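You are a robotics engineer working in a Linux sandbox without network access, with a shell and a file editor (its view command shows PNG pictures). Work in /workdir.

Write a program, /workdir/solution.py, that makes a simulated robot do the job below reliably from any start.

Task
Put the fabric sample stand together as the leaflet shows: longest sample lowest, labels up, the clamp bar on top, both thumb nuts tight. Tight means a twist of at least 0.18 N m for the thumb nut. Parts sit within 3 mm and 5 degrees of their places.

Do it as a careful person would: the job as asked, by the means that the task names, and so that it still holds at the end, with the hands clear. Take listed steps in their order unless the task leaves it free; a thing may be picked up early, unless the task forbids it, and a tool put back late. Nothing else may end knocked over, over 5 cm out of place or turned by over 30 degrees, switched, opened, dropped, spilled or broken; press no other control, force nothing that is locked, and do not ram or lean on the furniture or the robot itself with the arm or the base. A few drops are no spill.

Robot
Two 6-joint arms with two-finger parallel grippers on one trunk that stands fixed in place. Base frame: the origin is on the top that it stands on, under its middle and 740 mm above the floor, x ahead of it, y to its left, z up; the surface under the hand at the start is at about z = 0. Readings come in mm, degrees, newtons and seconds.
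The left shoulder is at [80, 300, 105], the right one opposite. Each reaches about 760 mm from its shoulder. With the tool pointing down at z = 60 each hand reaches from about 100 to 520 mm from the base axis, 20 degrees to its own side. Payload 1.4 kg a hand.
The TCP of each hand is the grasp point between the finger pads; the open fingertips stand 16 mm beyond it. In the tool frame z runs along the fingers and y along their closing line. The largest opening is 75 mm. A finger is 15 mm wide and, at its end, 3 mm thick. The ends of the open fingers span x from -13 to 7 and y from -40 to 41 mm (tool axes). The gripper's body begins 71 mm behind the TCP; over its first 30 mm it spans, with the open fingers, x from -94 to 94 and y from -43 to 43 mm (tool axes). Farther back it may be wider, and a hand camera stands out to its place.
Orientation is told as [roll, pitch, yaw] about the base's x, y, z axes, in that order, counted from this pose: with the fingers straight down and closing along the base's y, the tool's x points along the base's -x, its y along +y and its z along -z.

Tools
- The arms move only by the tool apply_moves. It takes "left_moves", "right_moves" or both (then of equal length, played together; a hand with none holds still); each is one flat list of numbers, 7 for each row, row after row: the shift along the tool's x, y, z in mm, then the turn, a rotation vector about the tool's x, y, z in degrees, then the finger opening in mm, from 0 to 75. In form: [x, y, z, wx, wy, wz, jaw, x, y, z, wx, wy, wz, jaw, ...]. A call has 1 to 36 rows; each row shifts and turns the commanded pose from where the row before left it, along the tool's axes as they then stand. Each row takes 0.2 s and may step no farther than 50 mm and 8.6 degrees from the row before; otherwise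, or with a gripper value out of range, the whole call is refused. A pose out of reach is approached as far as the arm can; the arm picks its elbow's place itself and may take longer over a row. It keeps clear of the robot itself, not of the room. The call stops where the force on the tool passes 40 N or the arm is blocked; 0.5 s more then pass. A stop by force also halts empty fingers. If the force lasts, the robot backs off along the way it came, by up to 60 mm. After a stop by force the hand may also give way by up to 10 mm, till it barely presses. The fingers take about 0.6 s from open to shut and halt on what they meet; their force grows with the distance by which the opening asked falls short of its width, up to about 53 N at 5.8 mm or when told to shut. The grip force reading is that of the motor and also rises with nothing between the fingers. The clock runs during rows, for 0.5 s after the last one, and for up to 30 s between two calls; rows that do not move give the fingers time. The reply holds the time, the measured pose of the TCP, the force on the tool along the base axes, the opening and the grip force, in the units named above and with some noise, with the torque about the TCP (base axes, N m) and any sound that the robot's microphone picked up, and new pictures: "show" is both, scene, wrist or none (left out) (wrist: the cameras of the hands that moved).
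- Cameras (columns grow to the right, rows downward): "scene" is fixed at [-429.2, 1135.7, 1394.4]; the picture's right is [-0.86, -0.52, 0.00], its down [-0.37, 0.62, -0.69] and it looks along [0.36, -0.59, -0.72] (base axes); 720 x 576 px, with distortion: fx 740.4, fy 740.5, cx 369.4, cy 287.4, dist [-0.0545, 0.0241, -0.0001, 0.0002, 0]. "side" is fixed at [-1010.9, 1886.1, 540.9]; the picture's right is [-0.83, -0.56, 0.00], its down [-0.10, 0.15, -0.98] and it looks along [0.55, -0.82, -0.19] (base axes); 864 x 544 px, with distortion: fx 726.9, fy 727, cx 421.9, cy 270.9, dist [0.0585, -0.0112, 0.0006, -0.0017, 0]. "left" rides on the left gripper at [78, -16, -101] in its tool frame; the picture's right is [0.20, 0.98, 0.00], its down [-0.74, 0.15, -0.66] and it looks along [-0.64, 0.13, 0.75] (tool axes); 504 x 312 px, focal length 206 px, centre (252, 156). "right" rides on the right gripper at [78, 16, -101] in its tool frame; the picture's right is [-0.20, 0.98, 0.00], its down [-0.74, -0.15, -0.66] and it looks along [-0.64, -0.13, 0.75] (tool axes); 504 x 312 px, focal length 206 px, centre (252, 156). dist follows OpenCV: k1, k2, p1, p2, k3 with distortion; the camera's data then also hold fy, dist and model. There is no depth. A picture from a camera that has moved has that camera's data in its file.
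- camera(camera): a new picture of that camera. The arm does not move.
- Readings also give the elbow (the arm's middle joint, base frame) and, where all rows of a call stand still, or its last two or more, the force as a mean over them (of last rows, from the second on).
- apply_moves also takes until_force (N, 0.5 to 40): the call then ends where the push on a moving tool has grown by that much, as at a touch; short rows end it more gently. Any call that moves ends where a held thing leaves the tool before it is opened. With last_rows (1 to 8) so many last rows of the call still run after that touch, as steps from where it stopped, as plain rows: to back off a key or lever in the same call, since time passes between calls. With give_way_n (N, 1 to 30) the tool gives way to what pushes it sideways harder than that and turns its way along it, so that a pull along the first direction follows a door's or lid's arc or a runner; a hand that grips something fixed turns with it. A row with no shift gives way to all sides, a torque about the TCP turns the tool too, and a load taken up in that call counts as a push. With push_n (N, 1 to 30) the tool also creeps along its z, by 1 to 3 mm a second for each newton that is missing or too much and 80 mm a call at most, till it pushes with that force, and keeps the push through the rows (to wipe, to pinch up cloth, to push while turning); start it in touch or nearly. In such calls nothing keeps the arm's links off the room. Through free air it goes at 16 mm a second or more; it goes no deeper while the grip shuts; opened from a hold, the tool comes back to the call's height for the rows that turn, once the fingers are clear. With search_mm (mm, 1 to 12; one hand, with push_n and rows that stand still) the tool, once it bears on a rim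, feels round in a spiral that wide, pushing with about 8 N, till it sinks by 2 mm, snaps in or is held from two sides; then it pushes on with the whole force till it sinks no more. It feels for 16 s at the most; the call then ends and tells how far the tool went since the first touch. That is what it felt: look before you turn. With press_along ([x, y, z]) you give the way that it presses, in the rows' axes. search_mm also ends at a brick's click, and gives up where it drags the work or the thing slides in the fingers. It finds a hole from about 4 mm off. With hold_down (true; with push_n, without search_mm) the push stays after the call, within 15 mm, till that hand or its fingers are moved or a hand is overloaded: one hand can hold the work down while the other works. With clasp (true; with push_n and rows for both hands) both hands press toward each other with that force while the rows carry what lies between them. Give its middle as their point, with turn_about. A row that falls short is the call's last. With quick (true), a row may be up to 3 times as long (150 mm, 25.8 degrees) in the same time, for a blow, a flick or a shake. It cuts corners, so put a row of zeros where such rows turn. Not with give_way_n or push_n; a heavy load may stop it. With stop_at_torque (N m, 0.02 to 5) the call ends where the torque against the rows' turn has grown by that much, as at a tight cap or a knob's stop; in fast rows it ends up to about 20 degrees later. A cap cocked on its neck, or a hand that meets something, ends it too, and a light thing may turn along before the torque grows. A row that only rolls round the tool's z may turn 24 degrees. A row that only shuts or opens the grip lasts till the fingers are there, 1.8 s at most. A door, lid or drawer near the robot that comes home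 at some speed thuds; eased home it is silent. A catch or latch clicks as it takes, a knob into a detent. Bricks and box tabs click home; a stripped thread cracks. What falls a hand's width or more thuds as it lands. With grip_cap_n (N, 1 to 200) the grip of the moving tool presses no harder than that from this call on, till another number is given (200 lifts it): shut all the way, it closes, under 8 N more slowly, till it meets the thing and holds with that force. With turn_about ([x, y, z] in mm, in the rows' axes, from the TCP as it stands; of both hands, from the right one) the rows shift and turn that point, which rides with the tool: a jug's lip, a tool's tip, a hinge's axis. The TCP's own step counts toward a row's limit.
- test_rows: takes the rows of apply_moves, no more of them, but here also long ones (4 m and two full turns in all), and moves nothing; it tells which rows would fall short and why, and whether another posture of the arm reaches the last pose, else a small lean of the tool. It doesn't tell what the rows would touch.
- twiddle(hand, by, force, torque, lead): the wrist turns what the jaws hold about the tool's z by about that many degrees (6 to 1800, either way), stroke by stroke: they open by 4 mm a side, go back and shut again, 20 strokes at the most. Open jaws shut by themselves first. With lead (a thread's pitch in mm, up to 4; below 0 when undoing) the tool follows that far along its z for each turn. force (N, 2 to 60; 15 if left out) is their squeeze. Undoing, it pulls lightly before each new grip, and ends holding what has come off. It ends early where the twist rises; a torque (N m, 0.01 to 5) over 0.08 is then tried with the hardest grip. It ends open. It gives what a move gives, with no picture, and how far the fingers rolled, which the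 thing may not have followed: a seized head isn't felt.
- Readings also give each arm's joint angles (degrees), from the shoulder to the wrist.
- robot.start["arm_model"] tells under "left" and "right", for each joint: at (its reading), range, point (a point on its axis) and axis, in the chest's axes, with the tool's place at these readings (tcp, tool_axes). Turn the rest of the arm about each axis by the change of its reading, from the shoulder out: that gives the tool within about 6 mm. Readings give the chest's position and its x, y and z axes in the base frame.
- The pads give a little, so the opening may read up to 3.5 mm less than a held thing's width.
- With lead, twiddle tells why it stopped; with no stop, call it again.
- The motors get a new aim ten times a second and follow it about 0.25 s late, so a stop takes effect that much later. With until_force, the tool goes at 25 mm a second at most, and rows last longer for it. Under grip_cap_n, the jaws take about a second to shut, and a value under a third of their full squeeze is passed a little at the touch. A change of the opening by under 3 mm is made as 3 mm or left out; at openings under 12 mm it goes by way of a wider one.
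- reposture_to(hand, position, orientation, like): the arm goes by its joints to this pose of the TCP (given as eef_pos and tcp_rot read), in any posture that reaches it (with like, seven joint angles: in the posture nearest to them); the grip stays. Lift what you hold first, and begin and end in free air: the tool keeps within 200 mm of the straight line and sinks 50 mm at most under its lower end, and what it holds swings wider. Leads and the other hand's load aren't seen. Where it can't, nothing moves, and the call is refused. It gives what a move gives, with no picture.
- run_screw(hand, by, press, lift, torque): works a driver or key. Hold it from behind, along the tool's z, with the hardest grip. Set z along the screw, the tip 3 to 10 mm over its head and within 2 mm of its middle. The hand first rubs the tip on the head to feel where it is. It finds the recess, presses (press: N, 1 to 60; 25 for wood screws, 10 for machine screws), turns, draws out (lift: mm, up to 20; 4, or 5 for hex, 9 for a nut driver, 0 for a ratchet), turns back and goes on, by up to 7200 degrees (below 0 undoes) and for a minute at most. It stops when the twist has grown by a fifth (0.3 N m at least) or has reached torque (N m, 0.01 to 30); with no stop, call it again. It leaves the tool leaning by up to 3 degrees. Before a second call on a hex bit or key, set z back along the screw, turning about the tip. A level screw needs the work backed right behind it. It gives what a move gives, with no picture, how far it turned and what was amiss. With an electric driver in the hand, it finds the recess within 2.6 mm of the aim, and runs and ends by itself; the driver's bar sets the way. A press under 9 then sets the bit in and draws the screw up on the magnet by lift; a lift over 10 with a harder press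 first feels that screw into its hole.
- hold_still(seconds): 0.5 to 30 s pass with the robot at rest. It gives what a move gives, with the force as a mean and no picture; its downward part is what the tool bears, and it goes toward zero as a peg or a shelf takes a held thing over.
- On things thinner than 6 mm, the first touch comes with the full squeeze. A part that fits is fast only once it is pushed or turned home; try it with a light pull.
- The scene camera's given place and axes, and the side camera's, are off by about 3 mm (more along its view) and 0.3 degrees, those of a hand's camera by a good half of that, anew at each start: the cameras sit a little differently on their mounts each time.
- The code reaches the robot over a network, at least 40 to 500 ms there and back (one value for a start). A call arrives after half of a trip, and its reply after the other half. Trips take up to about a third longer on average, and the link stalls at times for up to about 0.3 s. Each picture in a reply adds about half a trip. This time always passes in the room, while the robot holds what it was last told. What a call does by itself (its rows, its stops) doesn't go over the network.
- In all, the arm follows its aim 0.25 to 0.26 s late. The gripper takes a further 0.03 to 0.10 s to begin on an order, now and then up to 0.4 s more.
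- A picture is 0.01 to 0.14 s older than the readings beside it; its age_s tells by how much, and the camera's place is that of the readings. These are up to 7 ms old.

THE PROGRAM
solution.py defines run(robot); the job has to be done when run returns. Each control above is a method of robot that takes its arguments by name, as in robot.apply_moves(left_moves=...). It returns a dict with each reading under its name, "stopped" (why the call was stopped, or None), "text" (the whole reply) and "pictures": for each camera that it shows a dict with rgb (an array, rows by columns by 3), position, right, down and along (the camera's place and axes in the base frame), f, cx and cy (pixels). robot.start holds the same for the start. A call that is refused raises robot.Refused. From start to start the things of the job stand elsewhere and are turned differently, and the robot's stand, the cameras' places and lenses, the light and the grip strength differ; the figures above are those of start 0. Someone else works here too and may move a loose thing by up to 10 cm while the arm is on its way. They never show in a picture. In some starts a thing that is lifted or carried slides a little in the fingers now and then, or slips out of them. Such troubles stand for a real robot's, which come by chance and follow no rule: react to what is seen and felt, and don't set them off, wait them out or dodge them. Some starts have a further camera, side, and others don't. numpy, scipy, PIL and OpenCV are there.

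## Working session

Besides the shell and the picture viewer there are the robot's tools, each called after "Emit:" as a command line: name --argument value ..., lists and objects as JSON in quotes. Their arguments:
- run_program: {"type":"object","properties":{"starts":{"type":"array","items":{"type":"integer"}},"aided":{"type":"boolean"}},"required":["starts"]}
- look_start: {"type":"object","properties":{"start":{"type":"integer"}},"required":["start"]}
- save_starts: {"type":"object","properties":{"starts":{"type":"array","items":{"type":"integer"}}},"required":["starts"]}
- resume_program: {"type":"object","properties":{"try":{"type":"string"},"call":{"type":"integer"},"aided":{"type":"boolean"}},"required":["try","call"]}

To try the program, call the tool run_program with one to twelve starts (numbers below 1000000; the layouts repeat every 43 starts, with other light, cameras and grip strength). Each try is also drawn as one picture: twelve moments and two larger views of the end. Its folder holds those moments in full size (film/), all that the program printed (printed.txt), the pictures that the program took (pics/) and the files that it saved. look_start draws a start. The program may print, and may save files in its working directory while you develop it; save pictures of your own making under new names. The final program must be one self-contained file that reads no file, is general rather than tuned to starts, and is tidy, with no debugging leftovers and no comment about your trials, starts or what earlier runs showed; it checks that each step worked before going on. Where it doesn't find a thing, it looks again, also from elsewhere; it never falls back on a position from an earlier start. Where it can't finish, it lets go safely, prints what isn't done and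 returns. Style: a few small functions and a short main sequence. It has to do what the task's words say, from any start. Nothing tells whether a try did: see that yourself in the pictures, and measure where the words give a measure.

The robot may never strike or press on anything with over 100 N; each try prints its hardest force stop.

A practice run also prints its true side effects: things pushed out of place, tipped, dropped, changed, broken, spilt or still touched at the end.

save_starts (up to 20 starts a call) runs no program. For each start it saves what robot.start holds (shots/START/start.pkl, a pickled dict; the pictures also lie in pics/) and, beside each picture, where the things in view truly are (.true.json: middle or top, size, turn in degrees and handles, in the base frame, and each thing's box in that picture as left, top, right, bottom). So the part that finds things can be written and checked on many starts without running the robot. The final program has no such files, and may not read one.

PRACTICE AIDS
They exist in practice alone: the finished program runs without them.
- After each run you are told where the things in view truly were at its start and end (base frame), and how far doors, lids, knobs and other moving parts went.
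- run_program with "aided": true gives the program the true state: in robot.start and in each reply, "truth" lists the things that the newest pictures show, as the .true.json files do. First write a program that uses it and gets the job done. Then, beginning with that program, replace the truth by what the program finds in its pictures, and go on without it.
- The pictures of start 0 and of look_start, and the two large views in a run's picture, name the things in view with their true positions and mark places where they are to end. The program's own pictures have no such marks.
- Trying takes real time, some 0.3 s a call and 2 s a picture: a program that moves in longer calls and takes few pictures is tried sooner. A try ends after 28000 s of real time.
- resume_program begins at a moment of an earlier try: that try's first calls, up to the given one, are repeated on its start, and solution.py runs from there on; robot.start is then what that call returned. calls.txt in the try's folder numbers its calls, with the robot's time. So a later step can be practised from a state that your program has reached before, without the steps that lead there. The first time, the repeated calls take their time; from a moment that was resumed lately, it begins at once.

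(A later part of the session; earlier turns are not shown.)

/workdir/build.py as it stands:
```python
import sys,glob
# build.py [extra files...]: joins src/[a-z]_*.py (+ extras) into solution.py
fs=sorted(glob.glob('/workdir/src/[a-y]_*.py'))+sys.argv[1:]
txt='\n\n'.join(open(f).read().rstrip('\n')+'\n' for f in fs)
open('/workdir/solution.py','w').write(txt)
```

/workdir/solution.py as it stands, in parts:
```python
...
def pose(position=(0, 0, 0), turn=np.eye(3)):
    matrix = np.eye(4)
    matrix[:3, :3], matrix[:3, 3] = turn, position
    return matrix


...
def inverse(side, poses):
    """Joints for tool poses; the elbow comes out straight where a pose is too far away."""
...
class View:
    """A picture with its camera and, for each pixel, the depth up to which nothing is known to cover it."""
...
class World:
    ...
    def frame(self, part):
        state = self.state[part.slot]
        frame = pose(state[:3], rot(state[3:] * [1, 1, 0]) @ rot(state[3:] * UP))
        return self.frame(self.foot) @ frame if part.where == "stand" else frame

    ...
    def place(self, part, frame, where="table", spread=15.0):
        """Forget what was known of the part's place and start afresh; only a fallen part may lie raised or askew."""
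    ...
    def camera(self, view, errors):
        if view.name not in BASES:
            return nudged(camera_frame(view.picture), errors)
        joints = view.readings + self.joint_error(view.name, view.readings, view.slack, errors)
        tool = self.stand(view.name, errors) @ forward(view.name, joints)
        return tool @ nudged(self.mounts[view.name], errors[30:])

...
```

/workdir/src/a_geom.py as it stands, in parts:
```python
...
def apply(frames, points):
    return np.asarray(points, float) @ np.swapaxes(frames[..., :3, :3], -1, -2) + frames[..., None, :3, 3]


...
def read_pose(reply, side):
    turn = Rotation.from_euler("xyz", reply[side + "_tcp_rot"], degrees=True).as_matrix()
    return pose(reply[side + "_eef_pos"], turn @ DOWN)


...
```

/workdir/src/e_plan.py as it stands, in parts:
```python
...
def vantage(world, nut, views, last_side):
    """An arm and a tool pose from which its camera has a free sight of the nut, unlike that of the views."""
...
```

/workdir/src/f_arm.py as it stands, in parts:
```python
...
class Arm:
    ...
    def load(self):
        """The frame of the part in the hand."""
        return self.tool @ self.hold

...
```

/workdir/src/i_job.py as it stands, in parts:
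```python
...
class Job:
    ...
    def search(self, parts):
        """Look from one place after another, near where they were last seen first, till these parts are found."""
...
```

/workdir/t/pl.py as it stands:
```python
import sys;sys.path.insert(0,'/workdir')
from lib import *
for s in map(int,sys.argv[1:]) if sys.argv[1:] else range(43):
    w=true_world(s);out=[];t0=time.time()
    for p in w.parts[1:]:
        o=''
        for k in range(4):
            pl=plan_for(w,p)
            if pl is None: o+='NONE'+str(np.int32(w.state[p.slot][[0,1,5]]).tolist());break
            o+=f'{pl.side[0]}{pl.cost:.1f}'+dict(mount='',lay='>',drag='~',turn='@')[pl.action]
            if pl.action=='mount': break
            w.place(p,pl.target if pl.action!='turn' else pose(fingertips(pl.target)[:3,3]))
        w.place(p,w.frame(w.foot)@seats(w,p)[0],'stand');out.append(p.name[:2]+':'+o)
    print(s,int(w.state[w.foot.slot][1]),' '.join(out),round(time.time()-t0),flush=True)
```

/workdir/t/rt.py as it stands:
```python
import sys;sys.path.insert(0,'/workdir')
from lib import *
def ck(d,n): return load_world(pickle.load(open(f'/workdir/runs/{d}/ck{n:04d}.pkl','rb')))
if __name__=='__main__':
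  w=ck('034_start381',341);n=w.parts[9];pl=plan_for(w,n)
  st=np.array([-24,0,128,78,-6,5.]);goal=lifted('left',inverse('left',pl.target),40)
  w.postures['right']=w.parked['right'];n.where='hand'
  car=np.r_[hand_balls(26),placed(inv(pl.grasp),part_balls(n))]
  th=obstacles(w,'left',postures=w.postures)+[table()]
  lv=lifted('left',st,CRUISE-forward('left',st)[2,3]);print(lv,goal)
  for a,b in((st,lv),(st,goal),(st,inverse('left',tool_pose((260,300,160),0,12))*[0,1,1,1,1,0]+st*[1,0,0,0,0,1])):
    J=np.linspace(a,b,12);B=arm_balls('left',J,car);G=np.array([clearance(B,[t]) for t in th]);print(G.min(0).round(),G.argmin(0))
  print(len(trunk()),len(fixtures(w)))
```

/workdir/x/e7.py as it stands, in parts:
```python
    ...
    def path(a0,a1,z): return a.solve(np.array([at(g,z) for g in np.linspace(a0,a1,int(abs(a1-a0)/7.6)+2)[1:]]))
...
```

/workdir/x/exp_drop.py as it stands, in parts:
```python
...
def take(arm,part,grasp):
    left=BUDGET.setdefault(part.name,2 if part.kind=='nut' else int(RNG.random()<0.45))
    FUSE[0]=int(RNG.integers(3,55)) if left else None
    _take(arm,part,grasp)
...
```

```bash
cd /workdir; export OMP_NUM_THREADS=1 OPENBLAS_NUM_THREADS=1; sed -i 's/RNG.integers(3,55)/RNG.integers(3,30)/; s/2 if part.kind==.nut. else int(RNG.random()<0.45)/1 if part.kind=="nut" else int(RNG.random()<0.4)/' x/exp_drop.py; head -8 x/exp_drop.py; python3 build.py x/dev.py x/exp_drop.py; python3 -m pyflakes solution.py 2>/dev/null | head; python3 t/pl.py 37 1 14 5; python3 - <<'E'
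import sys;sys.path.insert(0,'/workdir');sys.path.insert(0,'/workdir/t')
from rt import *
for d,n in(('034_start381',354),('034_start358',None)):
    if n is None: n=int(sorted(glob.glob(f'runs/{d}/ck*'))[-3][-8:-4])
    w=ck(d,n);p=w.parts[9];t=time.time()
    if '358' in d: p.fallen=True;w.place(p,pose((w.frame(w.foot)@pose((30,39,20)))[:3,3]))
    V=[]
    for k in range(3):
        s,T=vantage(w,p,V,'left');p.tried+=(T,);v=View.__new__(View);v.camera=T@w.mounts[s];V.append(v);print(s,inverse(s,T).round(),(v.camera[:3,3]-w.frame(p)[:3,3]).round())
    print(time.time()-t)
E
```

```text
import os
RNG=np.random.default_rng(int(os.getcwd().split('start')[-1]))
BUDGET={};FUSE=[None];LIMIT=3300
_take=take
def take(arm,part,grasp):
    left=BUDGET.setdefault(part.name,1 if part.kind=="nut" else int(RNG.random()<0.4))
    FUSE[0]=int(RNG.integers(3,30)) if left else None
    _take(arm,part,grasp)
37 20 na:r0.9 te:l0.6 gr:l3.3>r0.8 ye:r0.8 re:l0.4 be:r3.0>l0.4 gr:r1.4 cl:l0.7 fi:l0.6 se:l11.7@l0.2 7
1 -30 na:r0.7 te:r0.7 gr:l1.2 ye:r3.3>l0.9 re:l0.9 be:r3.2>r0.4 gr:r3.5>l1.1 cl:r0.8 fi:r1.4 se:l0.6 7
14 -180 na:r0.6 te:r0.6 gr:r2.5 ye:r0.2 re:l2.7>r0.2 be:r0.4 gr:r3.5>r0.4 cl:r3.0>r0.3 fi:r0.6 se:r0.1 7
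5 120 na:l1.2 te:l0.4 gr:l0.3 ye:l0.7 re:l0.2 be:r4.0>l0.2 gr:r2.9>l0.3 cl:l3.1 fi:l0.3 se:l0.1 6
left [-36. -36. 129.  77.  12.  50.] [-93. -42. 195.]
left [-36. -35. 129.  77. -12. -53.] [-17. 100. 195.]
right [76. 51. 45. 62. 21. 40.] [  45. -110.  121.]
0.16540765762329102
left [-50.  40.  63.  39. -16. -20.] [-47. 116. 100.]
left [-58.  50.  35.  64.  26.  36.] [-124.   17.  145.]
right [25. 17. 81. 67.  1.  5.] [-95. -36. 195.]
0.16343307495117188
```

Emit:
run_program --starts '[424,467,388,401,413,421,425,427,405,409,415,392]' --aided true

```text
start 424: the program ran to its end; ended at 786 s after 404 calls; force stops 0; side effects: none; picture: runs/035_start424/film.png
truly, at the start (base frame, mm): fabric sample middle [401.0, -203.0, 4.0], turned -92.0 degrees; fabric sample middle [379.0, 137.0, 4.0], turned -96.0 degrees; fabric sample middle [531.0, 399.0, 4.0], turned 97.0 degrees; fabric sample middle [453.0, -109.0, 4.0], turned -92.0 degrees; fabric sample middle [428.0, 233.0, 4.0], turned -79.0 degrees; fabric sample middle [535.0, -357.0, 4.0], turned 104.0 degrees; fabric sample middle [259.0, -340.0, 4.0], turned -28.0 degrees; clamp bar middle [196.0, -199.0, 5.0], turned -133.0 degrees; thumb nut middle [544.0, 92.0, 9.0], turned -90.0 degrees; thumb nut middle [127.0, 241.0, 9.0], turned -11.0 degrees; sample stand foot middle [365.0, 20.0, 49.0], turned -90.0 degrees; sample stand leaflet middle [685.0, 10.0, 133.0], turned -91.0 degrees
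truly, at the end (base frame, mm): fabric sample middle [362.0, 20.0, 24.0], turned -90.0 degrees; fabric sample middle [373.0, 19.0, 32.0], turned -90.0 degrees; fabric sample middle [382.0, 20.0, 40.0], turned -90.0 degrees; fabric sample middle [393.0, 20.0, 48.0], turned -90.0 degrees; fabric sample middle [405.0, 20.0, 56.0], turned -89.0 degrees; fabric sample middle [415.0, 20.0, 64.0], turned -89.0 degrees; fabric sample middle [424.0, 21.0, 72.0], turned -90.0 degrees; clamp bar middle [436.0, 20.0, 81.0], turned -90.0 degrees; thumb nut middle [465.0, 20.0, 100.0], turned 52.0 degrees; thumb nut middle [407.0, 20.0, 100.0], turned 76.0 degrees; model armchair middle [255.0, 820.0, 26.0], turned -90.0 degrees; model tree middle [340.0, 820.0, 32.0], turned -90.0 degrees
dropped teal 
dropped red s
dropped clamp
dropped first
dropped secon
The stand is put together and both thumb nuts are tight.

start 467: the program ran to its end; ended at 857 s after 428 calls; force stops 0; side effects: none; picture: runs/035_start467/film.png
truly, at the start (base frame, mm): fabric sample middle [401.0, -203.0, 4.0], turned -92.0 degrees; fabric sample middle [379.0, 137.0, 4.0], turned -96.0 degrees; fabric sample middle [531.0, 399.0, 4.0], turned 97.0 degrees; fabric sample middle [453.0, -109.0, 4.0], turned -92.0 degrees; fabric sample middle [428.0, 233.0, 4.0], turned -79.0 degrees; fabric sample middle [535.0, -357.0, 4.0], turned 104.0 degrees; fabric sample middle [259.0, -340.0, 4.0], turned -28.0 degrees; clamp bar middle [196.0, -199.0, 5.0], turned -133.0 degrees; thumb nut middle [544.0, 92.0, 9.0], turned -90.0 degrees; thumb nut middle [127.0, 241.0, 9.0], turned -11.0 degrees; sample stand foot middle [365.0, 20.0, 49.0], turned -90.0 degrees; sample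 stand leaflet middle [685.0, 10.0, 133.0], turned -91.0 degrees
truly, at the end (base frame, mm): fabric sample middle [361.0, 21.0, 24.0], turned -90.0 degrees; fabric sample middle [373.0, 21.0, 32.0], turned -90.0 degrees; fabric sample middle [382.0, 20.0, 40.0], turned -90.0 degrees; fabric sample middle [393.0, 20.0, 48.0], turned -90.0 degrees; fabric sample middle [405.0, 20.0, 56.0], turned -90.0 degrees; fabric sample middle [415.0, 20.0, 64.0], turned -90.0 degrees; fabric sample middle [426.0, 20.0, 72.0], turned -90.0 degrees; clamp bar middle [436.0, 20.0, 81.0], turned -90.0 degrees; thumb nut middle [407.0, 20.0, 100.0], turned -24.0 degrees; thumb nut middle [465.0, 20.0, 100.0], turned 95.0 degrees; model armchair middle [255.0, 820.0, 26.0], turned -90.0 degrees; model tree middle [340.0, 820.0, 32.0], turned -90.0 degrees
the fingers didn't close on the yellow sample as they should
the yellow sample has been moved
dropped beige
the beige sample has been moved
the grey sample isn't where it was
the left arm was stopped
dropped first
the left arm was stopped
dropped secon
The stand is put together and both thumb nuts are tight.

start 388: the program ran to its end; ended at 1207 s after 312 calls; force stops 0; side effects: none; picture: runs/035_start388/film.png
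truly, at the start (base frame, mm): fabric sample middle [307.0, -271.0, 4.0], turned -85.0 degrees; fabric sample middle [313.0, 112.0, 4.0], turned -84.0 degrees; fabric sample middle [296.0, 357.0, 4.0], turned -126.0 degrees; fabric sample middle [466.0, -163.0, 4.0], turned 105.0 degrees; fabric sample middle [429.0, 213.0, 4.0], turned -80.0 degrees; fabric sample middle [154.0, -409.0, 4.0], turned -164.0 degrees; fabric sample middle [508.0, -434.0, 4.0], turned 69.0 degrees; clamp bar middle [276.0, -180.0, 5.0], turned 106.0 degrees; thumb nut middle [102.0, 182.0, 9.0], turned 171.0 degrees; thumb nut middle [502.0, 55.0, 9.0], turned 63.0 degrees; sample stand foot middle [365.0, -30.0, 49.0], turned -90.0 degrees; sample stand leaflet middle [686.0, -22.0, 133.0], turned -89.0 degrees
truly, at the end (base frame, mm): fabric sample middle [361.0, -30.0, 24.0], turned -90.0 degrees; fabric sample middle [378.0, -23.0, 53.0], turned 91.0 degrees; fabric sample middle [296.0, 357.0, 4.0], turned -126.0 degrees; fabric sample middle [466.0, -163.0, 4.0], turned 105.0 degrees; fabric sample middle [429.0, 213.0, 4.0], turned -80.0 degrees; fabric sample middle [154.0, -409.0, 4.0], turned -164.0 degrees; fabric sample middle [508.0, -434.0, 4.0], turned 69.0 degrees; clamp bar middle [276.0, -180.0, 5.0], turned 106.0 degrees; thumb nut middle [102.0, 182.0, 9.0], turned 171.0 degrees; thumb nut middle [502.0, 55.0, 9.0], turned 63.0 degrees; sample stand foot middle [365.0, -30.0, 49.0], turned -90.0 degrees; model armchair middle [255.0, 770.0, 26.0], turned -90.0 degrees; sample stand leaflet middle [686.0, -22.0, 133.0], turned -89.0 degrees; model trunk middle [475.0, 770.0, 16.0], turned -90.0 degrees
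dropped navy 
dropped teal 
the teal sample isn't where it was
the teal sample isn't where it was
the teal sample isn't where it was
the teal sample isn't where it was
the teal sample isn't where it was
the teal sample isn't where it was
the teal sample has been moved
the fingers didn't close on the teal sample as they should
the teal sample isn't where it was
the teal sample isn't where it was
the teal sample isn't where it was
the teal sample isn't where it was
the teal sample isn't where it was
the teal sample isn't where it was
the teal sample isn't where it was
Not finished: the teal sample can't be fitted. Still to be fitted: teal sample, green sample, yellow sample, red sample, beige sample, grey sample, clamp bar, first thumb nut, second thumb nut
Traceback (most recent call last):
  File "solution.py", line 1940, in run
    try: main(R)
         ~~~~^^^
  File "solution.py", line 1874, in run
    job.attempt(job.park, job.arm.side)
    ~~~~~~~~~~~^^^^^^^^^^^^^^^^^^^^^^^^
  File "solution.py", line 1891, in g
    if before: before(*a,**k)
               ~~~~~~^^^^^^^^
  File "solution.py", line 1924, in keep
    if time.time()-T0>LIMIT or R.troubles>14: raise RuntimeError('dev limit')
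                                              ^^^^^^^^^^^^^^^^^^^^^^^^^^^^^^^
RuntimeError: dev limit

start 401: the program ran to its end; ended at 534 s after 179 calls; force stops 0; side effects: none; picture: runs/035_start401/film.png
truly, at the start (base frame, mm): fabric sample middle [353.0, -576.0, 4.0], turned 169.0 degrees; fabric sample middle [133.0, -122.0, 4.0], turned 23.0 degrees; fabric sample middle [341.0, 235.0, 4.0], turned -59.0 degrees; fabric sample middle [423.0, -354.0, 4.0], turned -74.0 degrees; fabric sample middle [382.0, -3.0, 4.0], turned 74.0 degrees; fabric sample middle [484.0, -621.0, 4.0], turned -139.0 degrees; fabric sample middle [125.0, -422.0, 4.0], turned -8.0 degrees; clamp bar middle [213.0, -298.0, 5.0], turned 74.0 degrees; thumb nut middle [447.0, 94.0, 9.0], turned 107.0 degrees; thumb nut middle [249.0, 123.0, 9.0], turned -81.0 degrees; model trunk middle [475.0, 620.0, 16.0], turned -90.0 degrees; sample stand foot middle [365.0, -180.0, 49.0], turned -90.0 degrees
truly, at the end (base frame, mm): fabric sample middle [361.0, -180.0, 24.0], turned -90.0 degrees; fabric sample middle [377.0, -160.0, 43.0], turned -90.0 degrees; fabric sample middle [341.0, 235.0, 4.0], turned -59.0 degrees; fabric sample middle [423.0, -354.0, 4.0], turned -74.0 degrees; fabric sample middle [382.0, -3.0, 4.0], turned 74.0 degrees; fabric sample middle [484.0, -621.0, 4.0], turned -139.0 degrees; fabric sample middle [125.0, -422.0, 4.0], turned -8.0 degrees; clamp bar middle [213.0, -298.0, 5.0], turned 74.0 degrees; thumb nut middle [447.0, 94.0, 9.0], turned 107.0 degrees; thumb nut middle [249.0, 123.0, 9.0], turned -81.0 degrees; sample stand foot middle [365.0, -180.0, 49.0], turned -90.0 degrees; sample stand leaflet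 middle [664.0, -192.0, 133.0], turned -93.0 degrees
dropped teal 
the teal sample has been moved
the teal sample isn't where it was
the teal sample has been moved
the teal sample has been moved
neither arm can get at the teal sample
the teal sample isn't where it was
the teal sample has been moved
the teal sample isn't where it was
the teal sample isn't where it was
the teal sample isn't where it was
the teal sample has been moved
neither arm can get at the teal sample
the teal sample isn't where it was
the teal sample isn't where it was
the teal sample isn't where it was
Not finished: the teal sample can't be fitted. Still to be fitted: teal sample, green sample, yellow sample, red sample, beige sample, grey sample, clamp bar, first thumb nut, second thumb nut
Traceback (most recent call last):
  File "solution.py", line 1940, in run
    try: main(R)
         ~~~~^^^
  File "solution.py", line 1874, in run
    job.attempt(job.park, job.arm.side)
    ~~~~~~~~~~~^^^^^^^^^^^^^^^^^^^^^^^^
  File "solution.py", line 1891, in g
    if before: before(*a,**k)
               ~~~~~~^^^^^^^^
  File "solution.py", line 1924, in keep
    if time.time()-T0>LIMIT or R.troubles>14: raise RuntimeError('dev limit')
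                                              ^^^^^^^^^^^^^^^^^^^^^^^^^^^^^^^
RuntimeError: dev limit

start 413: the program ran to its end; ended at 1474 s after 618 calls; force stops 0; side effects: none; picture: runs/035_start413/film.png
truly, at the start (base frame, mm): fabric sample middle [383.0, -424.0, 4.0], turned -93.0 degrees; fabric sample middle [336.0, -79.0, 4.0], turned -95.0 degrees; fabric sample middle [366.0, 240.0, 4.0], turned 160.0 degrees; fabric sample middle [379.0, -326.0, 4.0], turned -104.0 degrees; fabric sample middle [300.0, 68.0, 4.0], turned -104.0 degrees; fabric sample middle [477.0, -534.0, 4.0], turned -73.0 degrees; fabric sample middle [124.0, -472.0, 4.0], turned -94.0 degrees; clamp bar middle [175.0, -312.0, 5.0], turned -50.0 degrees; thumb nut middle [138.0, -138.0, 9.0], turned 5.0 degrees; thumb nut middle [544.0, -88.0, 9.0], turned 156.0 degrees; sample stand foot middle [365.0, -180.0, 49.0], turned -90.0 degrees; sample stand leaflet middle [682.0, -146.0, 133.0], turned -89.0 degrees; model tree middle [340.0, 620.0, 32.0], turned -90.0 degrees; model trunk middle [475.0, 620.0, 16.0], turned -90.0 degrees; model armchair middle [255.0, 620.0, 26.0], turned -90.0 degrees
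truly, at the end (base frame, mm): fabric sample middle [362.0, -180.0, 24.0], turned -90.0 degrees; fabric sample middle [372.0, -180.0, 32.0], turned 90.0 degrees; fabric sample middle [383.0, -180.0, 40.0], turned -90.0 degrees; fabric sample middle [394.0, -179.0, 48.0], turned -90.0 degrees; fabric sample middle [404.0, -179.0, 56.0], turned -90.0 degrees; fabric sample middle [415.0, -180.0, 64.0], turned -90.0 degrees; fabric sample middle [425.0, -179.0, 72.0], turned -90.0 degrees; clamp bar middle [435.0, -179.0, 81.0], turned -90.0 degrees; thumb nut middle [465.0, -180.0, 100.0], turned -5.0 degrees; thumb nut middle [407.0, -180.0, 100.0], turned -57.0 degrees; model armchair middle [255.0, 620.0, 26.0], turned -90.0 degrees; model tree middle [340.0, 620.0, 32.0], turned -90.0 degrees; sample stand foot middle [365.0, -180.0, 49.0], turned -90.0 degrees
dropped navy 
dropped teal 
neither arm can get at the teal sample
neither arm can get at the teal sample
neither arm can get at the teal sample
neither arm can get at the teal sample
neither arm can get at the teal sample
neither arm can get at the teal sample
neither arm can get at the teal sample
neither arm can get at the teal sample
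neither arm can get at the teal sample
neither arm can get at the teal sample
neither arm can get at the teal sample
neither arm can get at the teal sample
the fingers didn't get down beside the teal sample
neither arm can get at the teal sample
dropped green
dropped beige
dropped grey 
dropped first
dropped secon
The stand is put together and both thumb nuts are tight.

start 421: the program ran to its end; ended at 1504 s after 711 calls; force stops 1, the hardest at 40 N; side effects: none; picture: runs/035_start421/film.png
truly, at the start (base frame, mm): fabric sample middle [543.0, -311.0, 4.0], turned -45.0 degrees; fabric sample middle [214.0, -127.0, 4.0], turned 138.0 degrees; fabric sample middle [141.0, 204.0, 4.0], turned 143.0 degrees; fabric sample middle [513.0, -209.0, 4.0], turned -50.0 degrees; fabric sample middle [221.0, 53.0, 4.0], turned -73.0 degrees; fabric sample middle [805.0, -216.0, 4.0], turned 179.0 degrees; fabric sample middle [296.0, -477.0, 4.0], turned 45.0 degrees; clamp bar middle [661.0, -429.0, 5.0], turned 172.0 degrees; thumb nut middle [95.0, -51.0, 9.0], turned 113.0 degrees; thumb nut middle [329.0, 16.0, 9.0], turned 79.0 degrees; sample stand leaflet middle [586.0, 71.0, 133.0], turned -42.0 degrees; sample stand foot middle [385.0, -152.0, 49.0], turned -45.0 degrees
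truly, at the end (base frame, mm): fabric sample middle [385.0, -155.0, 24.0], turned -44.0 degrees; fabric sample middle [390.0, -147.0, 32.0], turned -45.0 degrees; fabric sample middle [398.0, -140.0, 40.0], turned -45.0 degrees; fabric sample middle [405.0, -132.0, 48.0], turned -45.0 degrees; fabric sample middle [412.0, -125.0, 56.0], turned -45.0 degrees; fabric sample middle [420.0, -118.0, 64.0], turned -45.0 degrees; fabric sample middle [427.0, -110.0, 72.0], turned -45.0 degrees; clamp bar middle [432.0, -98.0, 98.0], turned -45.0 degrees; thumb nut middle [95.0, -51.0, 9.0], turned 113.0 degrees; thumb nut middle [329.0, 16.0, 9.0], turned 79.0 degrees; sample stand foot middle [385.0, -152.0, 49.0], turned -45.0 degrees; sample stand leaflet middle [586.0, 71.0, 133.0], turned -42.0 degrees; model fireplace wall middle [-126.0, 616.0, 58.0], turned -45.0 degrees
dropped navy 
the navy sample didn't go onto the posts
the navy sample isn't where it was
the navy sample isn't where it was
the navy sample isn't where it was
the navy sample isn't where it was
the navy sample isn't where it was
the navy sample isn't where it was
the navy sample isn't where it was
the navy sample isn't where it was
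the navy sample isn't where it was
dropped teal 
dropped green
dropped yello
dropped red s
the beige sample isn't where it was
the clamp bar has been moved
dropped clamp
the clamp bar isn't where it was
the clamp bar isn't where it was
^^
  File "solution.py", line 1848, in assemble
    self.search([foot, part])
    ~~~~~~~~~~~^^^^^^^^^^^^^^
  File "solution.py", line 1796, in search
    self.attempt(self.look_from, *places.pop(np.argmin(misses)))
    ~~~~~~~~~~~~^^^^^^^^^^^^^^^^^^^^^^^^^^^^^^^^^^^^^^^^^^^^^^^^
  File "solution.py", line 1891, in g
    if before: before(*a,**k)
               ~~~~~~^^^^^^^^
  File "solution.py", line 1924, in keep
    if time.time()-T0>LIMIT or R.troubles>14: raise RuntimeError('dev limit')
                                              ^^^^^^^^^^^^^^^^^^^^^^^^^^^^^^^
RuntimeError: dev limit

start 425: the program ran to its end; ended at 1004 s after 514 calls; force stops 0; side effects: none; picture: runs/035_start425/film.png
truly, at the start (base frame, mm): fabric sample middle [324.0, -348.0, 4.0], turned -94.0 degrees; fabric sample middle [342.0, 84.0, 4.0], turned -90.0 degrees; fabric sample middle [218.0, 297.0, 4.0], turned 158.0 degrees; fabric sample middle [434.0, -240.0, 4.0], turned 96.0 degrees; fabric sample middle [413.0, 189.0, 4.0], turned -68.0 degrees; fabric sample middle [339.0, -501.0, 4.0], turned -166.0 degrees; fabric sample middle [148.0, -409.0, 4.0], turned -172.0 degrees; clamp bar middle [197.0, -201.0, 5.0], turned -97.0 degrees; thumb nut middle [521.0, 272.0, 9.0], turned 0.0 degrees; thumb nut middle [555.0, 220.0, 9.0], turned -157.0 degrees; sample stand foot middle [365.0, -80.0, 49.0], turned -90.0 degrees; sample stand leaflet middle [679.0, -80.0, 133.0], turned -90.0 degrees; model tree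 middle [340.0, 720.0, 32.0], turned -90.0 degrees; model trunk middle [475.0, 720.0, 16.0], turned -90.0 degrees
truly, at the end (base frame, mm): fabric sample middle [362.0, -80.0, 24.0], turned -90.0 degrees; fabric sample middle [372.0, -80.0, 32.0], turned -89.0 degrees; fabric sample middle [382.0, -80.0, 40.0], turned -89.0 degrees; fabric sample middle [393.0, -80.0, 48.0], turned -89.0 degrees; fabric sample middle [405.0, -81.0, 56.0], turned -89.0 degrees; fabric sample middle [414.0, -80.0, 64.0], turned -90.0 degrees; fabric sample middle [424.0, -80.0, 72.0], turned -90.0 degrees; clamp bar middle [435.0, -80.0, 81.0], turned -90.0 degrees; thumb nut middle [465.0, -80.0, 100.0], turned 16.0 degrees; thumb nut middle [407.0, -80.0, 100.0], turned -137.0 degrees; model armchair middle [255.0, 720.0, 26.0], turned -90.0 degrees; model tree middle [340.0, 720.0, 32.0], turned -90.0 degrees; sample stand foot middle [365.0, -80.0, 49.0], turned -90.0 degrees
dropped navy 
dropped grey 
dropped clamp
dropped first
dropped secon
The stand is put together and both thumb nuts are tight.

start 427: the program ran to its end; ended at 2538 s after 797 calls; force stops 0; side effects: none; picture: runs/035_start427/film.png
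truly, at the start (base frame, mm): fabric sample middle [628.0, -226.0, 4.0], turned 136.0 degrees; fabric sample middle [281.0, -5.0, 4.0], turned -42.0 degrees; fabric sample middle [130.0, 158.0, 4.0], turned -22.0 degrees; fabric sample middle [539.0, -135.0, 4.0], turned -27.0 degrees; fabric sample middle [253.0, 80.0, 4.0], turned -46.0 degrees; fabric sample middle [781.0, -271.0, 4.0], turned 36.0 degrees; fabric sample middle [440.0, -470.0, 4.0], turned -131.0 degrees; clamp bar middle [254.0, -250.0, 5.0], turned -51.0 degrees; thumb nut middle [199.0, -172.0, 9.0], turned -51.0 degrees; thumb nut middle [397.0, 139.0, 9.0], turned 58.0 degrees; sample stand foot middle [385.0, -81.0, 49.0], turned -45.0 degrees; sample stand leaflet middle [607.0, 141.0, 133.0], turned -45.0 degrees
truly, at the end (base frame, mm): fabric sample middle [384.0, -83.0, 24.0], turned -45.0 degrees; fabric sample middle [391.0, -76.0, 32.0], turned -45.0 degrees; fabric sample middle [398.0, -69.0, 40.0], turned -45.0 degrees; fabric sample middle [428.0, -80.0, 44.0], turned -45.0 degrees; fabric sample middle [253.0, 80.0, 4.0], turned -46.0 degrees; fabric sample middle [781.0, -271.0, 4.0], turned 36.0 degrees; fabric sample middle [440.0, -470.0, 4.0], turned -131.0 degrees; clamp bar middle [254.0, -250.0, 5.0], turned -51.0 degrees; thumb nut middle [199.0, -172.0, 9.0], turned -51.0 degrees; thumb nut middle [397.0, 139.0, 9.0], turned 58.0 degrees; sample stand foot middle [385.0, -81.0, 49.0], turned -45.0 degrees
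dropped yello
the yellow sample isn't where it was
the yellow sample has been moved
the yellow sample has been moved
neither arm can get at the yellow sample
the yellow sample isn't where it was
^^
  File "solution.py", line 1848, in assemble
    self.search([foot, part])
    ~~~~~~~~~~~^^^^^^^^^^^^^^
  File "solution.py", line 1796, in search
    self.attempt(self.look_from, *places.pop(np.argmin(misses)))
    ~~~~~~~~~~~~^^^^^^^^^^^^^^^^^^^^^^^^^^^^^^^^^^^^^^^^^^^^^^^^
  File "solution.py", line 1891, in g
    if before: before(*a,**k)
               ~~~~~~^^^^^^^^
  File "solution.py", line 1924, in keep
    if time.time()-T0>LIMIT or R.troubles>14: raise RuntimeError('dev limit')
                                              ^^^^^^^^^^^^^^^^^^^^^^^^^^^^^^^
RuntimeError: dev limit

start 405: the program ran to its end; ended at 835 s after 424 calls; force stops 0; side effects: none; picture: runs/035_start405/film.png
truly, at the start (base frame, mm): fabric sample middle [577.0, -300.0, 4.0], turned -43.0 degrees; fabric sample middle [335.0, 10.0, 4.0], turned -34.0 degrees; fabric sample middle [191.0, 181.0, 4.0], turned 107.0 degrees; fabric sample middle [528.0, -171.0, 4.0], turned -51.0 degrees; fabric sample middle [264.0, 79.0, 4.0], turned -40.0 degrees; fabric sample middle [771.0, -252.0, 4.0], turned 117.0 degrees; fabric sample middle [349.0, -549.0, 4.0], turned -20.0 degrees; clamp bar middle [254.0, -346.0, 5.0], turned -159.0 degrees; thumb nut middle [148.0, -143.0, 9.0], turned 100.0 degrees; thumb nut middle [175.0, -42.0, 9.0], turned -142.0 degrees; sample stand foot middle [385.0, -152.0, 49.0], turned -45.0 degrees; sample stand leaflet middle [561.0, 125.0, 133.0], turned -44.0 degrees
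truly, at the end (base frame, mm): fabric sample middle [384.0, -154.0, 24.0], turned -44.0 degrees; fabric sample middle [391.0, -147.0, 32.0], turned -45.0 degrees; fabric sample middle [398.0, -140.0, 40.0], turned -45.0 degrees; fabric sample middle [406.0, -132.0, 48.0], turned -45.0 degrees; fabric sample middle [413.0, -124.0, 56.0], turned -45.0 degrees; fabric sample middle [420.0, -118.0, 64.0], turned -45.0 degrees; fabric sample middle [428.0, -110.0, 72.0], turned -44.0 degrees; clamp bar middle [436.0, -102.0, 81.0], turned -44.0 degrees; thumb nut middle [415.0, -122.0, 100.0], turned 103.0 degrees; thumb nut middle [456.0, -81.0, 100.0], turned 166.0 degrees; sample stand foot middle [385.0, -152.0, 49.0], turned -45.0 degrees; sample stand leaflet middle [561.0, 125.0, 133.0], turned -44.0 degrees
dropped teal 
dropped yello
dropped red s
dropped grey 
dropped first
dropped secon
The stand is put together and both thumb nuts are tight.

start 409: the program ran to its end; ended at 1107 s after 517 calls; force stops 0; side effects: none; picture: runs/035_start409/film.png
truly, at the start (base frame, mm): fabric sample middle [315.0, -418.0, 4.0], turned -78.0 degrees; fabric sample middle [326.0, -56.0, 4.0], turned 83.0 degrees; fabric sample middle [167.0, 62.0, 4.0], turned 109.0 degrees; fabric sample middle [414.0, -301.0, 4.0], turned 79.0 degrees; fabric sample middle [422.0, 85.0, 4.0], turned -82.0 degrees; fabric sample middle [521.0, -565.0, 4.0], turned 138.0 degrees; fabric sample middle [246.0, -608.0, 4.0], turned -119.0 degrees; clamp bar middle [238.0, -312.0, 5.0], turned -81.0 degrees; thumb nut middle [148.0, -74.0, 9.0], turned -166.0 degrees; thumb nut middle [490.0, -93.0, 9.0], turned -127.0 degrees; sample stand foot middle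 [365.0, -180.0, 49.0], turned -90.0 degrees; sample stand leaflet middle [670.0, -216.0, 133.0], turned -95.0 degrees; model tree middle [340.0, 620.0, 32.0], turned -90.0 degrees; model trunk middle [475.0, 620.0, 16.0], turned -90.0 degrees; model armchair middle [255.0, 620.0, 26.0], turned -90.0 degrees; model side table middle [340.0, 705.0, 23.0], turned -90.0 degrees
truly, at the end (base frame, mm): fabric sample middle [361.0, -181.0, 24.0], turned -90.0 degrees; fabric sample middle [372.0, -181.0, 32.0], turned -89.0 degrees; fabric sample middle [382.0, -181.0, 40.0], turned -90.0 degrees; fabric sample middle [393.0, -181.0, 48.0], turned -90.0 degrees; fabric sample middle [404.0, -181.0, 56.0], turned -89.0 degrees; fabric sample middle [414.0, -180.0, 64.0], turned -90.0 degrees; fabric sample middle [425.0, -180.0, 72.0], turned -90.0 degrees; clamp bar middle [436.0, -180.0, 81.0], turned -90.0 degrees; thumb nut middle [407.0, -181.0, 100.0], turned 135.0 degrees; thumb nut middle [465.0, -181.0, 100.0], turned -94.0 degrees; model armchair middle [255.0, 620.0, 26.0], turned -90.0 degrees; model tree middle [340.0, 620.0, 32.0], turned -90.0 degrees; model side table middle [340.0, 705.0, 23.0], turned -90.0 degrees; model trunk middle [475.0, 620.0, 16.0], turned -90.0 degrees; sample stand foot middle [365.0, -180.0, 49.0], turned -90.0 degrees
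dropped navy 
neither arm can get at the navy sample
the fingers didn't get down beside the navy sample
neither arm can get at the navy sample
the fingers didn't close on the navy sample as they should
the navy sample isn't where it was
the fingers didn't close on the navy sample as they should
the navy sample has been moved
the navy sample isn't where it was
the navy sample has been moved
the navy sample isn't where it was
dropped yello
dropped beige
dropped first
dropped secon
The stand is put together and both thumb nuts are tight.

start 415: the program ran to its end; ended at 620 s after 342 calls; force stops 0; side effects: none; picture: runs/035_start415/film.png
truly, at the start (base frame, mm): fabric sample middle [190.0, -445.0, 4.0], turned 93.0 degrees; fabric sample middle [384.0, -33.0, 4.0], turned -92.0 degrees; fabric sample middle [422.0, 110.0, 4.0], turned -95.0 degrees; fabric sample middle [447.0, -278.0, 4.0], turned -85.0 degrees; fabric sample middle [174.0, 127.0, 4.0], turned 153.0 degrees; fabric sample middle [454.0, -516.0, 4.0], turned -47.0 degrees; fabric sample middle [263.0, -587.0, 4.0], turned 81.0 degrees; clamp bar middle [199.0, -285.0, 5.0], turned -98.0 degrees; thumb nut middle [267.0, 114.0, 9.0], turned -77.0 degrees; thumb nut middle [539.0, -61.0, 9.0], turned -11.0 degrees; sample stand foot middle [365.0, -180.0, 49.0], turned -90.0 degrees; sample stand leaflet middle [679.0, -186.0, 133.0], turned -92.0 degrees; model tree middle [340.0, 620.0, 32.0], turned -90.0 degrees; model trunk middle [475.0, 620.0, 16.0], turned -90.0 degrees
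truly, at the end (base frame, mm): fabric sample middle [362.0, -180.0, 24.0], turned -90.0 degrees; fabric sample middle [372.0, -179.0, 32.0], turned -90.0 degrees; fabric sample middle [383.0, -179.0, 40.0], turned -90.0 degrees; fabric sample middle [393.0, -180.0, 48.0], turned -90.0 degrees; fabric sample middle [404.0, -180.0, 56.0], turned -90.0 degrees; fabric sample middle [414.0, -180.0, 64.0], turned -90.0 degrees; fabric sample middle [425.0, -180.0, 72.0], turned -90.0 degrees; clamp bar middle [436.0, -180.0, 81.0], turned -90.0 degrees; thumb nut middle [465.0, -180.0, 100.0], turned -141.0 degrees; thumb nut middle [407.0, -180.0, 100.0], turned 1.0 degrees; model tree middle [340.0, 620.0, 32.0], turned -90.0 degrees; model trunk middle [475.0, 620.0, 16.0], turned -90.0 degrees; sample stand foot middle [365.0, -180.0, 49.0], turned -90.0 degrees
dropped clamp
the right arm was stopped
dropped secon
The stand is put together and both thumb nuts are tight.

start 392: the program ran to its end; ended at 962 s after 479 calls; force stops 0; side effects: none; picture: runs/035_start392/film.png
truly, at the start (base frame, mm): fabric sample middle [349.0, -119.0, 4.0], turned -86.0 degrees; fabric sample middle [296.0, 249.0, 4.0], turned -85.0 degrees; fabric sample middle [412.0, 477.0, 4.0], turned -93.0 degrees; fabric sample middle [452.0, 21.0, 4.0], turned -92.0 degrees; fabric sample middle [375.0, 381.0, 4.0], turned -99.0 degrees; fabric sample middle [551.0, -217.0, 4.0], turned 4.0 degrees; fabric sample middle [239.0, -242.0, 4.0], turned -53.0 degrees; clamp bar middle [116.0, 53.0, 5.0], turned 39.0 degrees; thumb nut middle [216.0, 498.0, 9.0], turned -162.0 degrees; thumb nut middle [527.0, 295.0, 9.0], turned -142.0 degrees; sample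 stand foot middle [365.0, 120.0, 49.0], turned -90.0 degrees; sample stand leaflet middle [687.0, 193.0, 133.0], turned -89.0 degrees
truly, at the end (base frame, mm): fabric sample middle [363.0, 121.0, 24.0], turned -90.0 degrees; fabric sample middle [373.0, 120.0, 32.0], turned -90.0 degrees; fabric sample middle [384.0, 119.0, 40.0], turned -89.0 degrees; fabric sample middle [393.0, 120.0, 48.0], turned -89.0 degrees; fabric sample middle [403.0, 120.0, 56.0], turned -89.0 degrees; fabric sample middle [415.0, 120.0, 64.0], turned -89.0 degrees; fabric sample middle [425.0, 120.0, 72.0], turned -89.0 degrees; clamp bar middle [437.0, 120.0, 81.0], turned 91.0 degrees; thumb nut middle [407.0, 120.0, 100.0], turned -143.0 degrees; thumb nut middle [465.0, 120.0, 100.0], turned 141.0 degrees; sample stand foot middle [365.0, 120.0, 49.0], turned -90.0 degrees
dropped navy 
the navy sample has been moved
dropped green
dropped red s
the red sample has been moved
dropped grey 
dropped first
dropped secon
The stand is put together and both thumb nuts are tight.
```

```bash
cd /workdir; export OMP_NUM_THREADS=1 OPENBLAS_NUM_THREADS=1; cat > t/drops.py <<'E'
import re,glob,sys,numpy as np
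num=lambda s:[float(x) for x in re.findall(r'-?\d+\.?\d*',s)]
for d in sorted(glob.glob(f'/workdir/runs/{sys.argv[1]}_start*')):
    for l in open(d+'/dbg.txt'):
        if 'LEAFLET' in l: foot=num(l.split('foot')[1]);a=np.radians(foot[3]);rel=lambda p:np.round([(p[0]-foot[0])*np.cos(a)+(p[1]-foot[1])*np.sin(a),-(p[0]-foot[0])*np.sin(a)+(p[1]-foot[1])*np.cos(a),p[2]]).astype(int).tolist()
        if 'PLAN' in l and 'None' not in l: src=num(l.split('[')[2].split(']')[0]);act=re.search(r"\('(\w+)', '(\w+)'",l).groups();obs=0
        if ' held' in l and 'HELD' not in l and obs==0: obs=1
        elif 'obs' in l and obs: obs+=1
        if 'DROP' in l: p=num(l.split('[')[2]);nm=l.split()[2];o=obs;n=l.split()[0]
        if 'fell' in l and nm not in('first','second'):
            T=eval(l.split('fell')[1])
            print(d[-3:],n,nm,act,'from',rel(src),'drop',rel(p),'after look' if o>1 else '','->',T and (rel(T[0][0]),T[0][2]))
E
python3 t/drops.py 035
```

```text
Traceback (most recent call last):
  File "/workdir/t/drops.py", line 8, in <module>
    elif 'obs' in l and obs: obs+=1
                        ^^^
NameError: name 'obs' is not defined. Did you mean: 'abs'?
```

```bash
cd /workdir; sed -i 's/^num=/obs=0;num=/' t/drops.py; python3 t/drops.py 035
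```

```text
388 [56] navy ('mount', 'right') from [-59, -246, 0] drop [-35, -214, 65]  -> ([-42, -215, 8], 9)
388 [98] teal ('mount', 'right') from [-52, 139, 0] drop [6, 0, 116] after look -> ([9, 1, 86], 49)
392 [34] navy ('mount', 'left') from [-16, -240, 0] drop [-6, -65, 111] after look -> ([-3, -65, 19], 17)
392 [99] green ('mount', 'left') from [47, 357, 0] drop [19, 102, 113]  -> ([19, 103, 4], 0)
392 [163] red ('mount', 'left') from [9, 260, 0] drop [39, 5, 114] after look -> ([48, 92, 4], 0)
392 [269] grey ('mount', 'left') from [27, -169, 0] drop [59, 4, 115] after look -> ([61, 90, 4], 0)
401 [58] teal ('mount', 'right') from [-234, 56, 0] drop [3, 19, 115] after look -> ([10, 17, 43], 57)
405 [66] teal ('mount', 'right') from [80, 154, 0] drop [65, 143, 70]  -> ([62, 144, 4], 0)
405 [147] yellow ('mount', 'right') from [88, -112, 0] drop [25, 1, 119] after look -> ([25, 1, 94], 30)
405 [183] red ('mount', 'right') from [78, 252, 0] drop [74, 250, 3]  -> ([71, 249, 4], 0)
405 [269] grey ('mount', 'right') from [-307, -253, 0] drop [-306, -258, 20]  -> ([-305, -256, 4], 0)
409 [31] navy ('mount', 'right') from [-49, -238, 0] drop [-5, -24, 114] after look -> ([0, -22, 42], 51)
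409 [262] yellow ('lay', 'right') from [48, -122, 0] drop [11, -161, 49]  -> ([12, -160, 4], 0)
409 [346] beige ('mount', 'right') from [29, -324, 0] drop [53, -162, 90]  -> ([51, -162, 4], 0)
413 [118] navy ('mount', 'right') from [16, -245, 0] drop [-8, -39, 113] after look -> ([-9, -37, 24], 0)
413 [159] teal ('mount', 'right') from [-32, 102, 0] drop [8, 21, 116] after look -> ([14, 22, 43], 57)
413 [277] green ('lay', 'left') from [-1, 421, 0] drop [-11, 410, 130]  -> ([-13, 413, 4], 0)
413 [384] beige ('mount', 'right') from [109, -352, 0] drop [117, -313, 54]  -> ([117, -306, 4], 0)
413 [422] grey ('mount', 'right') from [-244, -292, 0] drop [54, -99, 111]  -> ([53, -96, 4], 0)
415 [230] clamp ('lay', 'right') from [-167, -105, 0] drop [-77, -269, 12] after look -> ([-75, -272, 5], 0)
421 [33] navy ('mount', 'right') from [0, -224, 0] drop [2, -134, 98]  -> ([-1, -133, 12], 0)
421 [415] teal ('lay', 'left') from [-108, 140, 0] drop [-108, 139, 86]  -> ([-107, 139, 4], 0)
421 [475] green ('lay', 'left') from [75, 427, 0] drop [164, 303, 155]  -> ([127, 284, 4], 0)
421 [517] yellow ('mount', 'right') from [-140, -99, 0] drop [23, 7, 108] after look -> ([19, 76, 17], 16)
421 [554] red ('mount', 'right') from [25, 263, 0] drop [36, 139, 94]  -> ([33, 130, 13], 21)
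421 [690] clamp ('mount', 'right') from [-115, -221, 0] drop [65, 2, 116] after look -> ([67, 6, 98], 50)
424 [57] teal ('mount', 'left') from [14, 114, 0] drop [4, 2, 111] after look -> ([5, 3, 84], 27)
424 [163] red ('mount', 'left') from [62, 210, 0] drop [41, 98, 115]  -> ([34, 103, 4], 0)
424 [267] clamp ('mount', 'left') from [-172, -222, 0] drop [65, 104, 110]  -> ([70, 105, 5], 0)
425 [28] navy ('mount', 'right') from [-40, -269, 0] drop [-44, -268, 7]  -> ([-47, -267, 4], 0)
425 [293] grey ('lay', 'right') from [-222, -329, 0] drop [-208, -336, 45]  -> ([-207, -335, 4], 0)
425 [363] clamp ('mount', 'right') from [24, -220, 0] drop [69, -3, 122] after look -> ([68, -3, 97], 14)
427 [165] yellow ('mount', 'right') from [72, -144, 0] drop [27, -17, 113] after look -> ([32, -27, 44], 60)
467 [177] beige ('lay', 'right') from [166, -379, 0] drop [-227, -57, 39]  -> ([-223, -46, 4], 0)
```

```bash
cd /workdir; export OMP_NUM_THREADS=1 OPENBLAS_NUM_THREADS=1; python3 - <<'E'
import sys;sys.path.insert(0,'/workdir')
from lib import *
for d,a,b in(('034_start365',26,59),('032_start296',29,43)):
    L=pickle.load(open(f'runs/{d}/log.pkl','rb'));print(d)
    for e in L:
        if a<=e.get('n',0)<=b:
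            r=e['reply'];s='right' if 'right_moves' in e['kw'] or e['kw'].get('camera')=='right' else 'left'
            T=[t for t in r.get('truth',[]) if t['size'][1]==250]
            if s+'_eef_pos' in r and T:
                F=read_pose(r,s);print(e['n'],r['clock'],len(e['kw'].get(s+'_moves',[]))//7,'tip',apply(F,[[0,0,16]])[0].round(),'rel',(np.array(T[0]['centre'])-apply(F,[[0,0,16]])[0]).round(),T[0]['yaw'],T[0]['tilt'],r[s+'_width'],r[s+'_finger_force'],r[s+'_ft_force'])
E
```

```text
034_start365
26 56.4 3 tip [ 393. -275.   -0.] rel [-40.  -1.   4.] -89.0 0 49.1 54.7 [0.3, -1.5, 8.7]
28 58.9 7 tip [ 391. -275.   37.] rel [-42.  -0.   4.] -88.0 1 49.1 54.6 [-0.2, 0.1, -1.3]
29 60.8 7 tip [ 351. -138.  112.] rel [-44.   4.   3.] -90.0 1 49.1 55.1 [-0.5, -0.7, -1.5]
31 63.8 6 tip [357. -34. 115.] rel [-44.   4.   2.] -90.0 1 49.1 55.2 [-2.3, -1.8, -2.0]
32 65.6 6 tip [358. -28. 107.] rel [-44.   3.   3.] -90.0 1 49.1 54.7 [1.2, -0.3, 0.5]
33 67.2 5 tip [359. -28.  99.] rel [-44.   4.   3.] -90.0 2 49.1 54.9 [-2.7, -1.6, 4.3]
34 69.2 7 tip [358. -35. 106.] rel [-44.   3.   2.] -90.0 1 49.1 55.1 [0.1, 0.2, -0.4]
35 71.0 6 tip [358. -32. 107.] rel [-44.   2.   3.] -90.0 1 49.1 55.2 [0.4, -0.4, 1.2]
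36 72.8 6 tip [361. -33. 110.] rel [-44.   3.   2.] -90.0 1 49.1 54.9 [0.1, -0.8, 0.1]
37 74.6 6 tip [359. -34. 105.] rel [-44.   3.   2.] -90.0 1 49.1 55.1 [1.5, 0.4, 0.0]
38 76.2 5 tip [359. -33.  99.] rel [-43.   3.   3.] -90.0 1 49.1 54.7 [-2.5, -3.3, 4.9]
39 78.2 7 tip [358. -33. 107.] rel [-44.   3.   2.] -90.0 1 49.1 54.3 [0.2, 0.0, 0.9]
40 79.8 5 tip [358. -33.  99.] rel [-44.   3.   3.] -90.0 1 49.1 54.9 [-2.2, -2.2, 5.1]
41 81.8 7 tip [359. -32. 108.] rel [-44.   3.   2.] -90.0 1 49.1 54.8 [0.4, 1.0, 0.6]
42 83.4 5 tip [359. -31.  99.] rel [-44.   2.   3.] -90.0 1 49.1 54.9 [-2.7, -2.2, 4.9]
43 85.4 7 tip [360. -34. 108.] rel [-44.   3.   2.] -90.0 1 49.1 54.8 [0.9, 0.6, 0.5]
44 87.2 6 tip [359. -34. 105.] rel [-44.   3.   2.] -90.0 1 49.1 54.1 [0.3, -0.3, -0.2]
45 88.8 5 tip [359. -33.  99.] rel [-44.   3.   3.] -90.0 1 49.1 54.8 [-2.0, -3.1, 4.8]
46 90.8 7 tip [360. -31. 106.] rel [-44.   3.   2.] -90.0 1 49.1 54.6 [0.3, 0.4, -0.1]
47 92.5 6 tip [360. -33. 107.] rel [-44.   3.   2.] -90.0 1 49.1 54.6 [-0.4, -0.2, 0.2]
48 94.2 5 tip [360. -33.  99.] rel [-44.   3.   3.] -90.0 1 49.1 54.7 [-2.3, -1.6, 5.0]
49 96.2 7 tip [359. -34. 111.] rel [-43.   3.   1.] -90.0 1 49.1 54.5 [0.2, -0.3, 0.8]
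50 98.1 6 tip [356. -32. 106.] rel [-44.   3.   2.] -90.0 1 48.9 54.5 [0.2, 0.8, 0.8]
51 99.9 6 tip [358. -36. 105.] rel [-44.   3.   2.] -90.0 1 48.9 54.5 [0.5, 1.1, 0.0]
52 101.8 6 tip [359. -34. 110.] rel [-43.   3.   2.] -90.0 1 48.9 54.9 [0.3, 0.3, 1.3]
53 103.5 6 tip [360. -34.  99.] rel [-44.   3.   3.] -90.0 1 48.9 55.1 [-1.9, -1.6, 4.9]
54 105.5 7 tip [357. -35. 108.] rel [-44.   3.   2.] -90.0 1 48.9 54.8 [0.3, -0.6, 0.1]
55 107.1 5 tip [357. -35.  99.] rel [-44.   3.   2.] -89.0 2 48.9 53.9 [-0.5, -0.6, 5.5]
56 109.1 7 tip [357. -33. 105.] rel [-44.   2.   1.] -89.0 2 48.9 54.4 [0.4, 0.7, 0.3]
57 110.7 5 tip [357. -33.  97.] rel [-44.   2.   2.] -89.0 2 48.9 54.4 [-2.4, -1.6, 3.1]
58 113.0 7 tip [359. -32. 111.] rel [-43.  -1. -29.] -92.0 28 0.0 27.8 [0.5, 0.3, 0.8]
59 114.3 3 tip [359. -33. 110.] rel [-43.   0. -28.] -92.0 28 18.1 0.1 [-0.7, -0.5, -0.5]
032_start296
29 63.8 5 tip [ 361. -350.    2.] rel [-37.   2.   2.] -94.0 0 68.0 0.1 [-1.8, -0.8, 4.7]
30 65.2 3 tip [ 362. -350.    2.] rel [-38.   3.   2.] -94.0 0 48.8 57.3 [-0.3, 0.2, 5.4]
32 67.4 6 tip [ 358. -349.   39.] rel [-38.   3.   1.] -94.0 1 48.8 56.9 [0.9, 0.0, -1.5]
33 69.7 8 tip [ 398. -181.  113.] rel [-39.  -1.   2.] -90.0 1 48.8 56.6 [-2.3, -0.8, -2.3]
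35 72.3 6 tip [400. -75. 116.] rel [-39.  -4.   1.] -90.0 1 48.8 56.8 [-2.0, -2.7, -2.7]
36 74.2 6 tip [398. -68. 107.] rel [-37.  -5.   1.] -90.0 1 48.8 56.9 [1.2, 0.4, 0.2]
37 76.0 6 tip [401. -70. 107.] rel [-38.  -4.   1.] -90.0 1 48.8 56.2 [0.2, 0.2, 0.8]
38 77.8 6 tip [401. -69. 109.] rel [-37.  -5.   1.] -90.0 0 48.8 56.3 [1.1, 0.0, 0.0]
39 79.5 5 tip [401. -69. 101.] rel [-37.  -4.   2.] -90.0 2 48.8 56.6 [-4.4, -2.9, 5.1]
40 81.7 7 tip [399. -75. 109.] rel [-38.  -4.   1.] -90.0 1 48.8 56.3 [0.1, -0.7, 0.2]
41 83.6 5 tip [399. -76.  89.] rel [-37.  -5. -65.] -90.0 0 5.0 57.5 [-0.8, -0.5, 2.5]
42 85.0 3 tip [399. -77.  89.] rel [-37.  -4. -65.] -90.0 0 23.1 0.0 [1.0, -0.1, 0.8]
43 86.6 5 tip [397. -77. 121.] rel [-35.  -4. -97.] -90.0 0 23.1 0.1 [-0.4, 0.5, -1.8]
```

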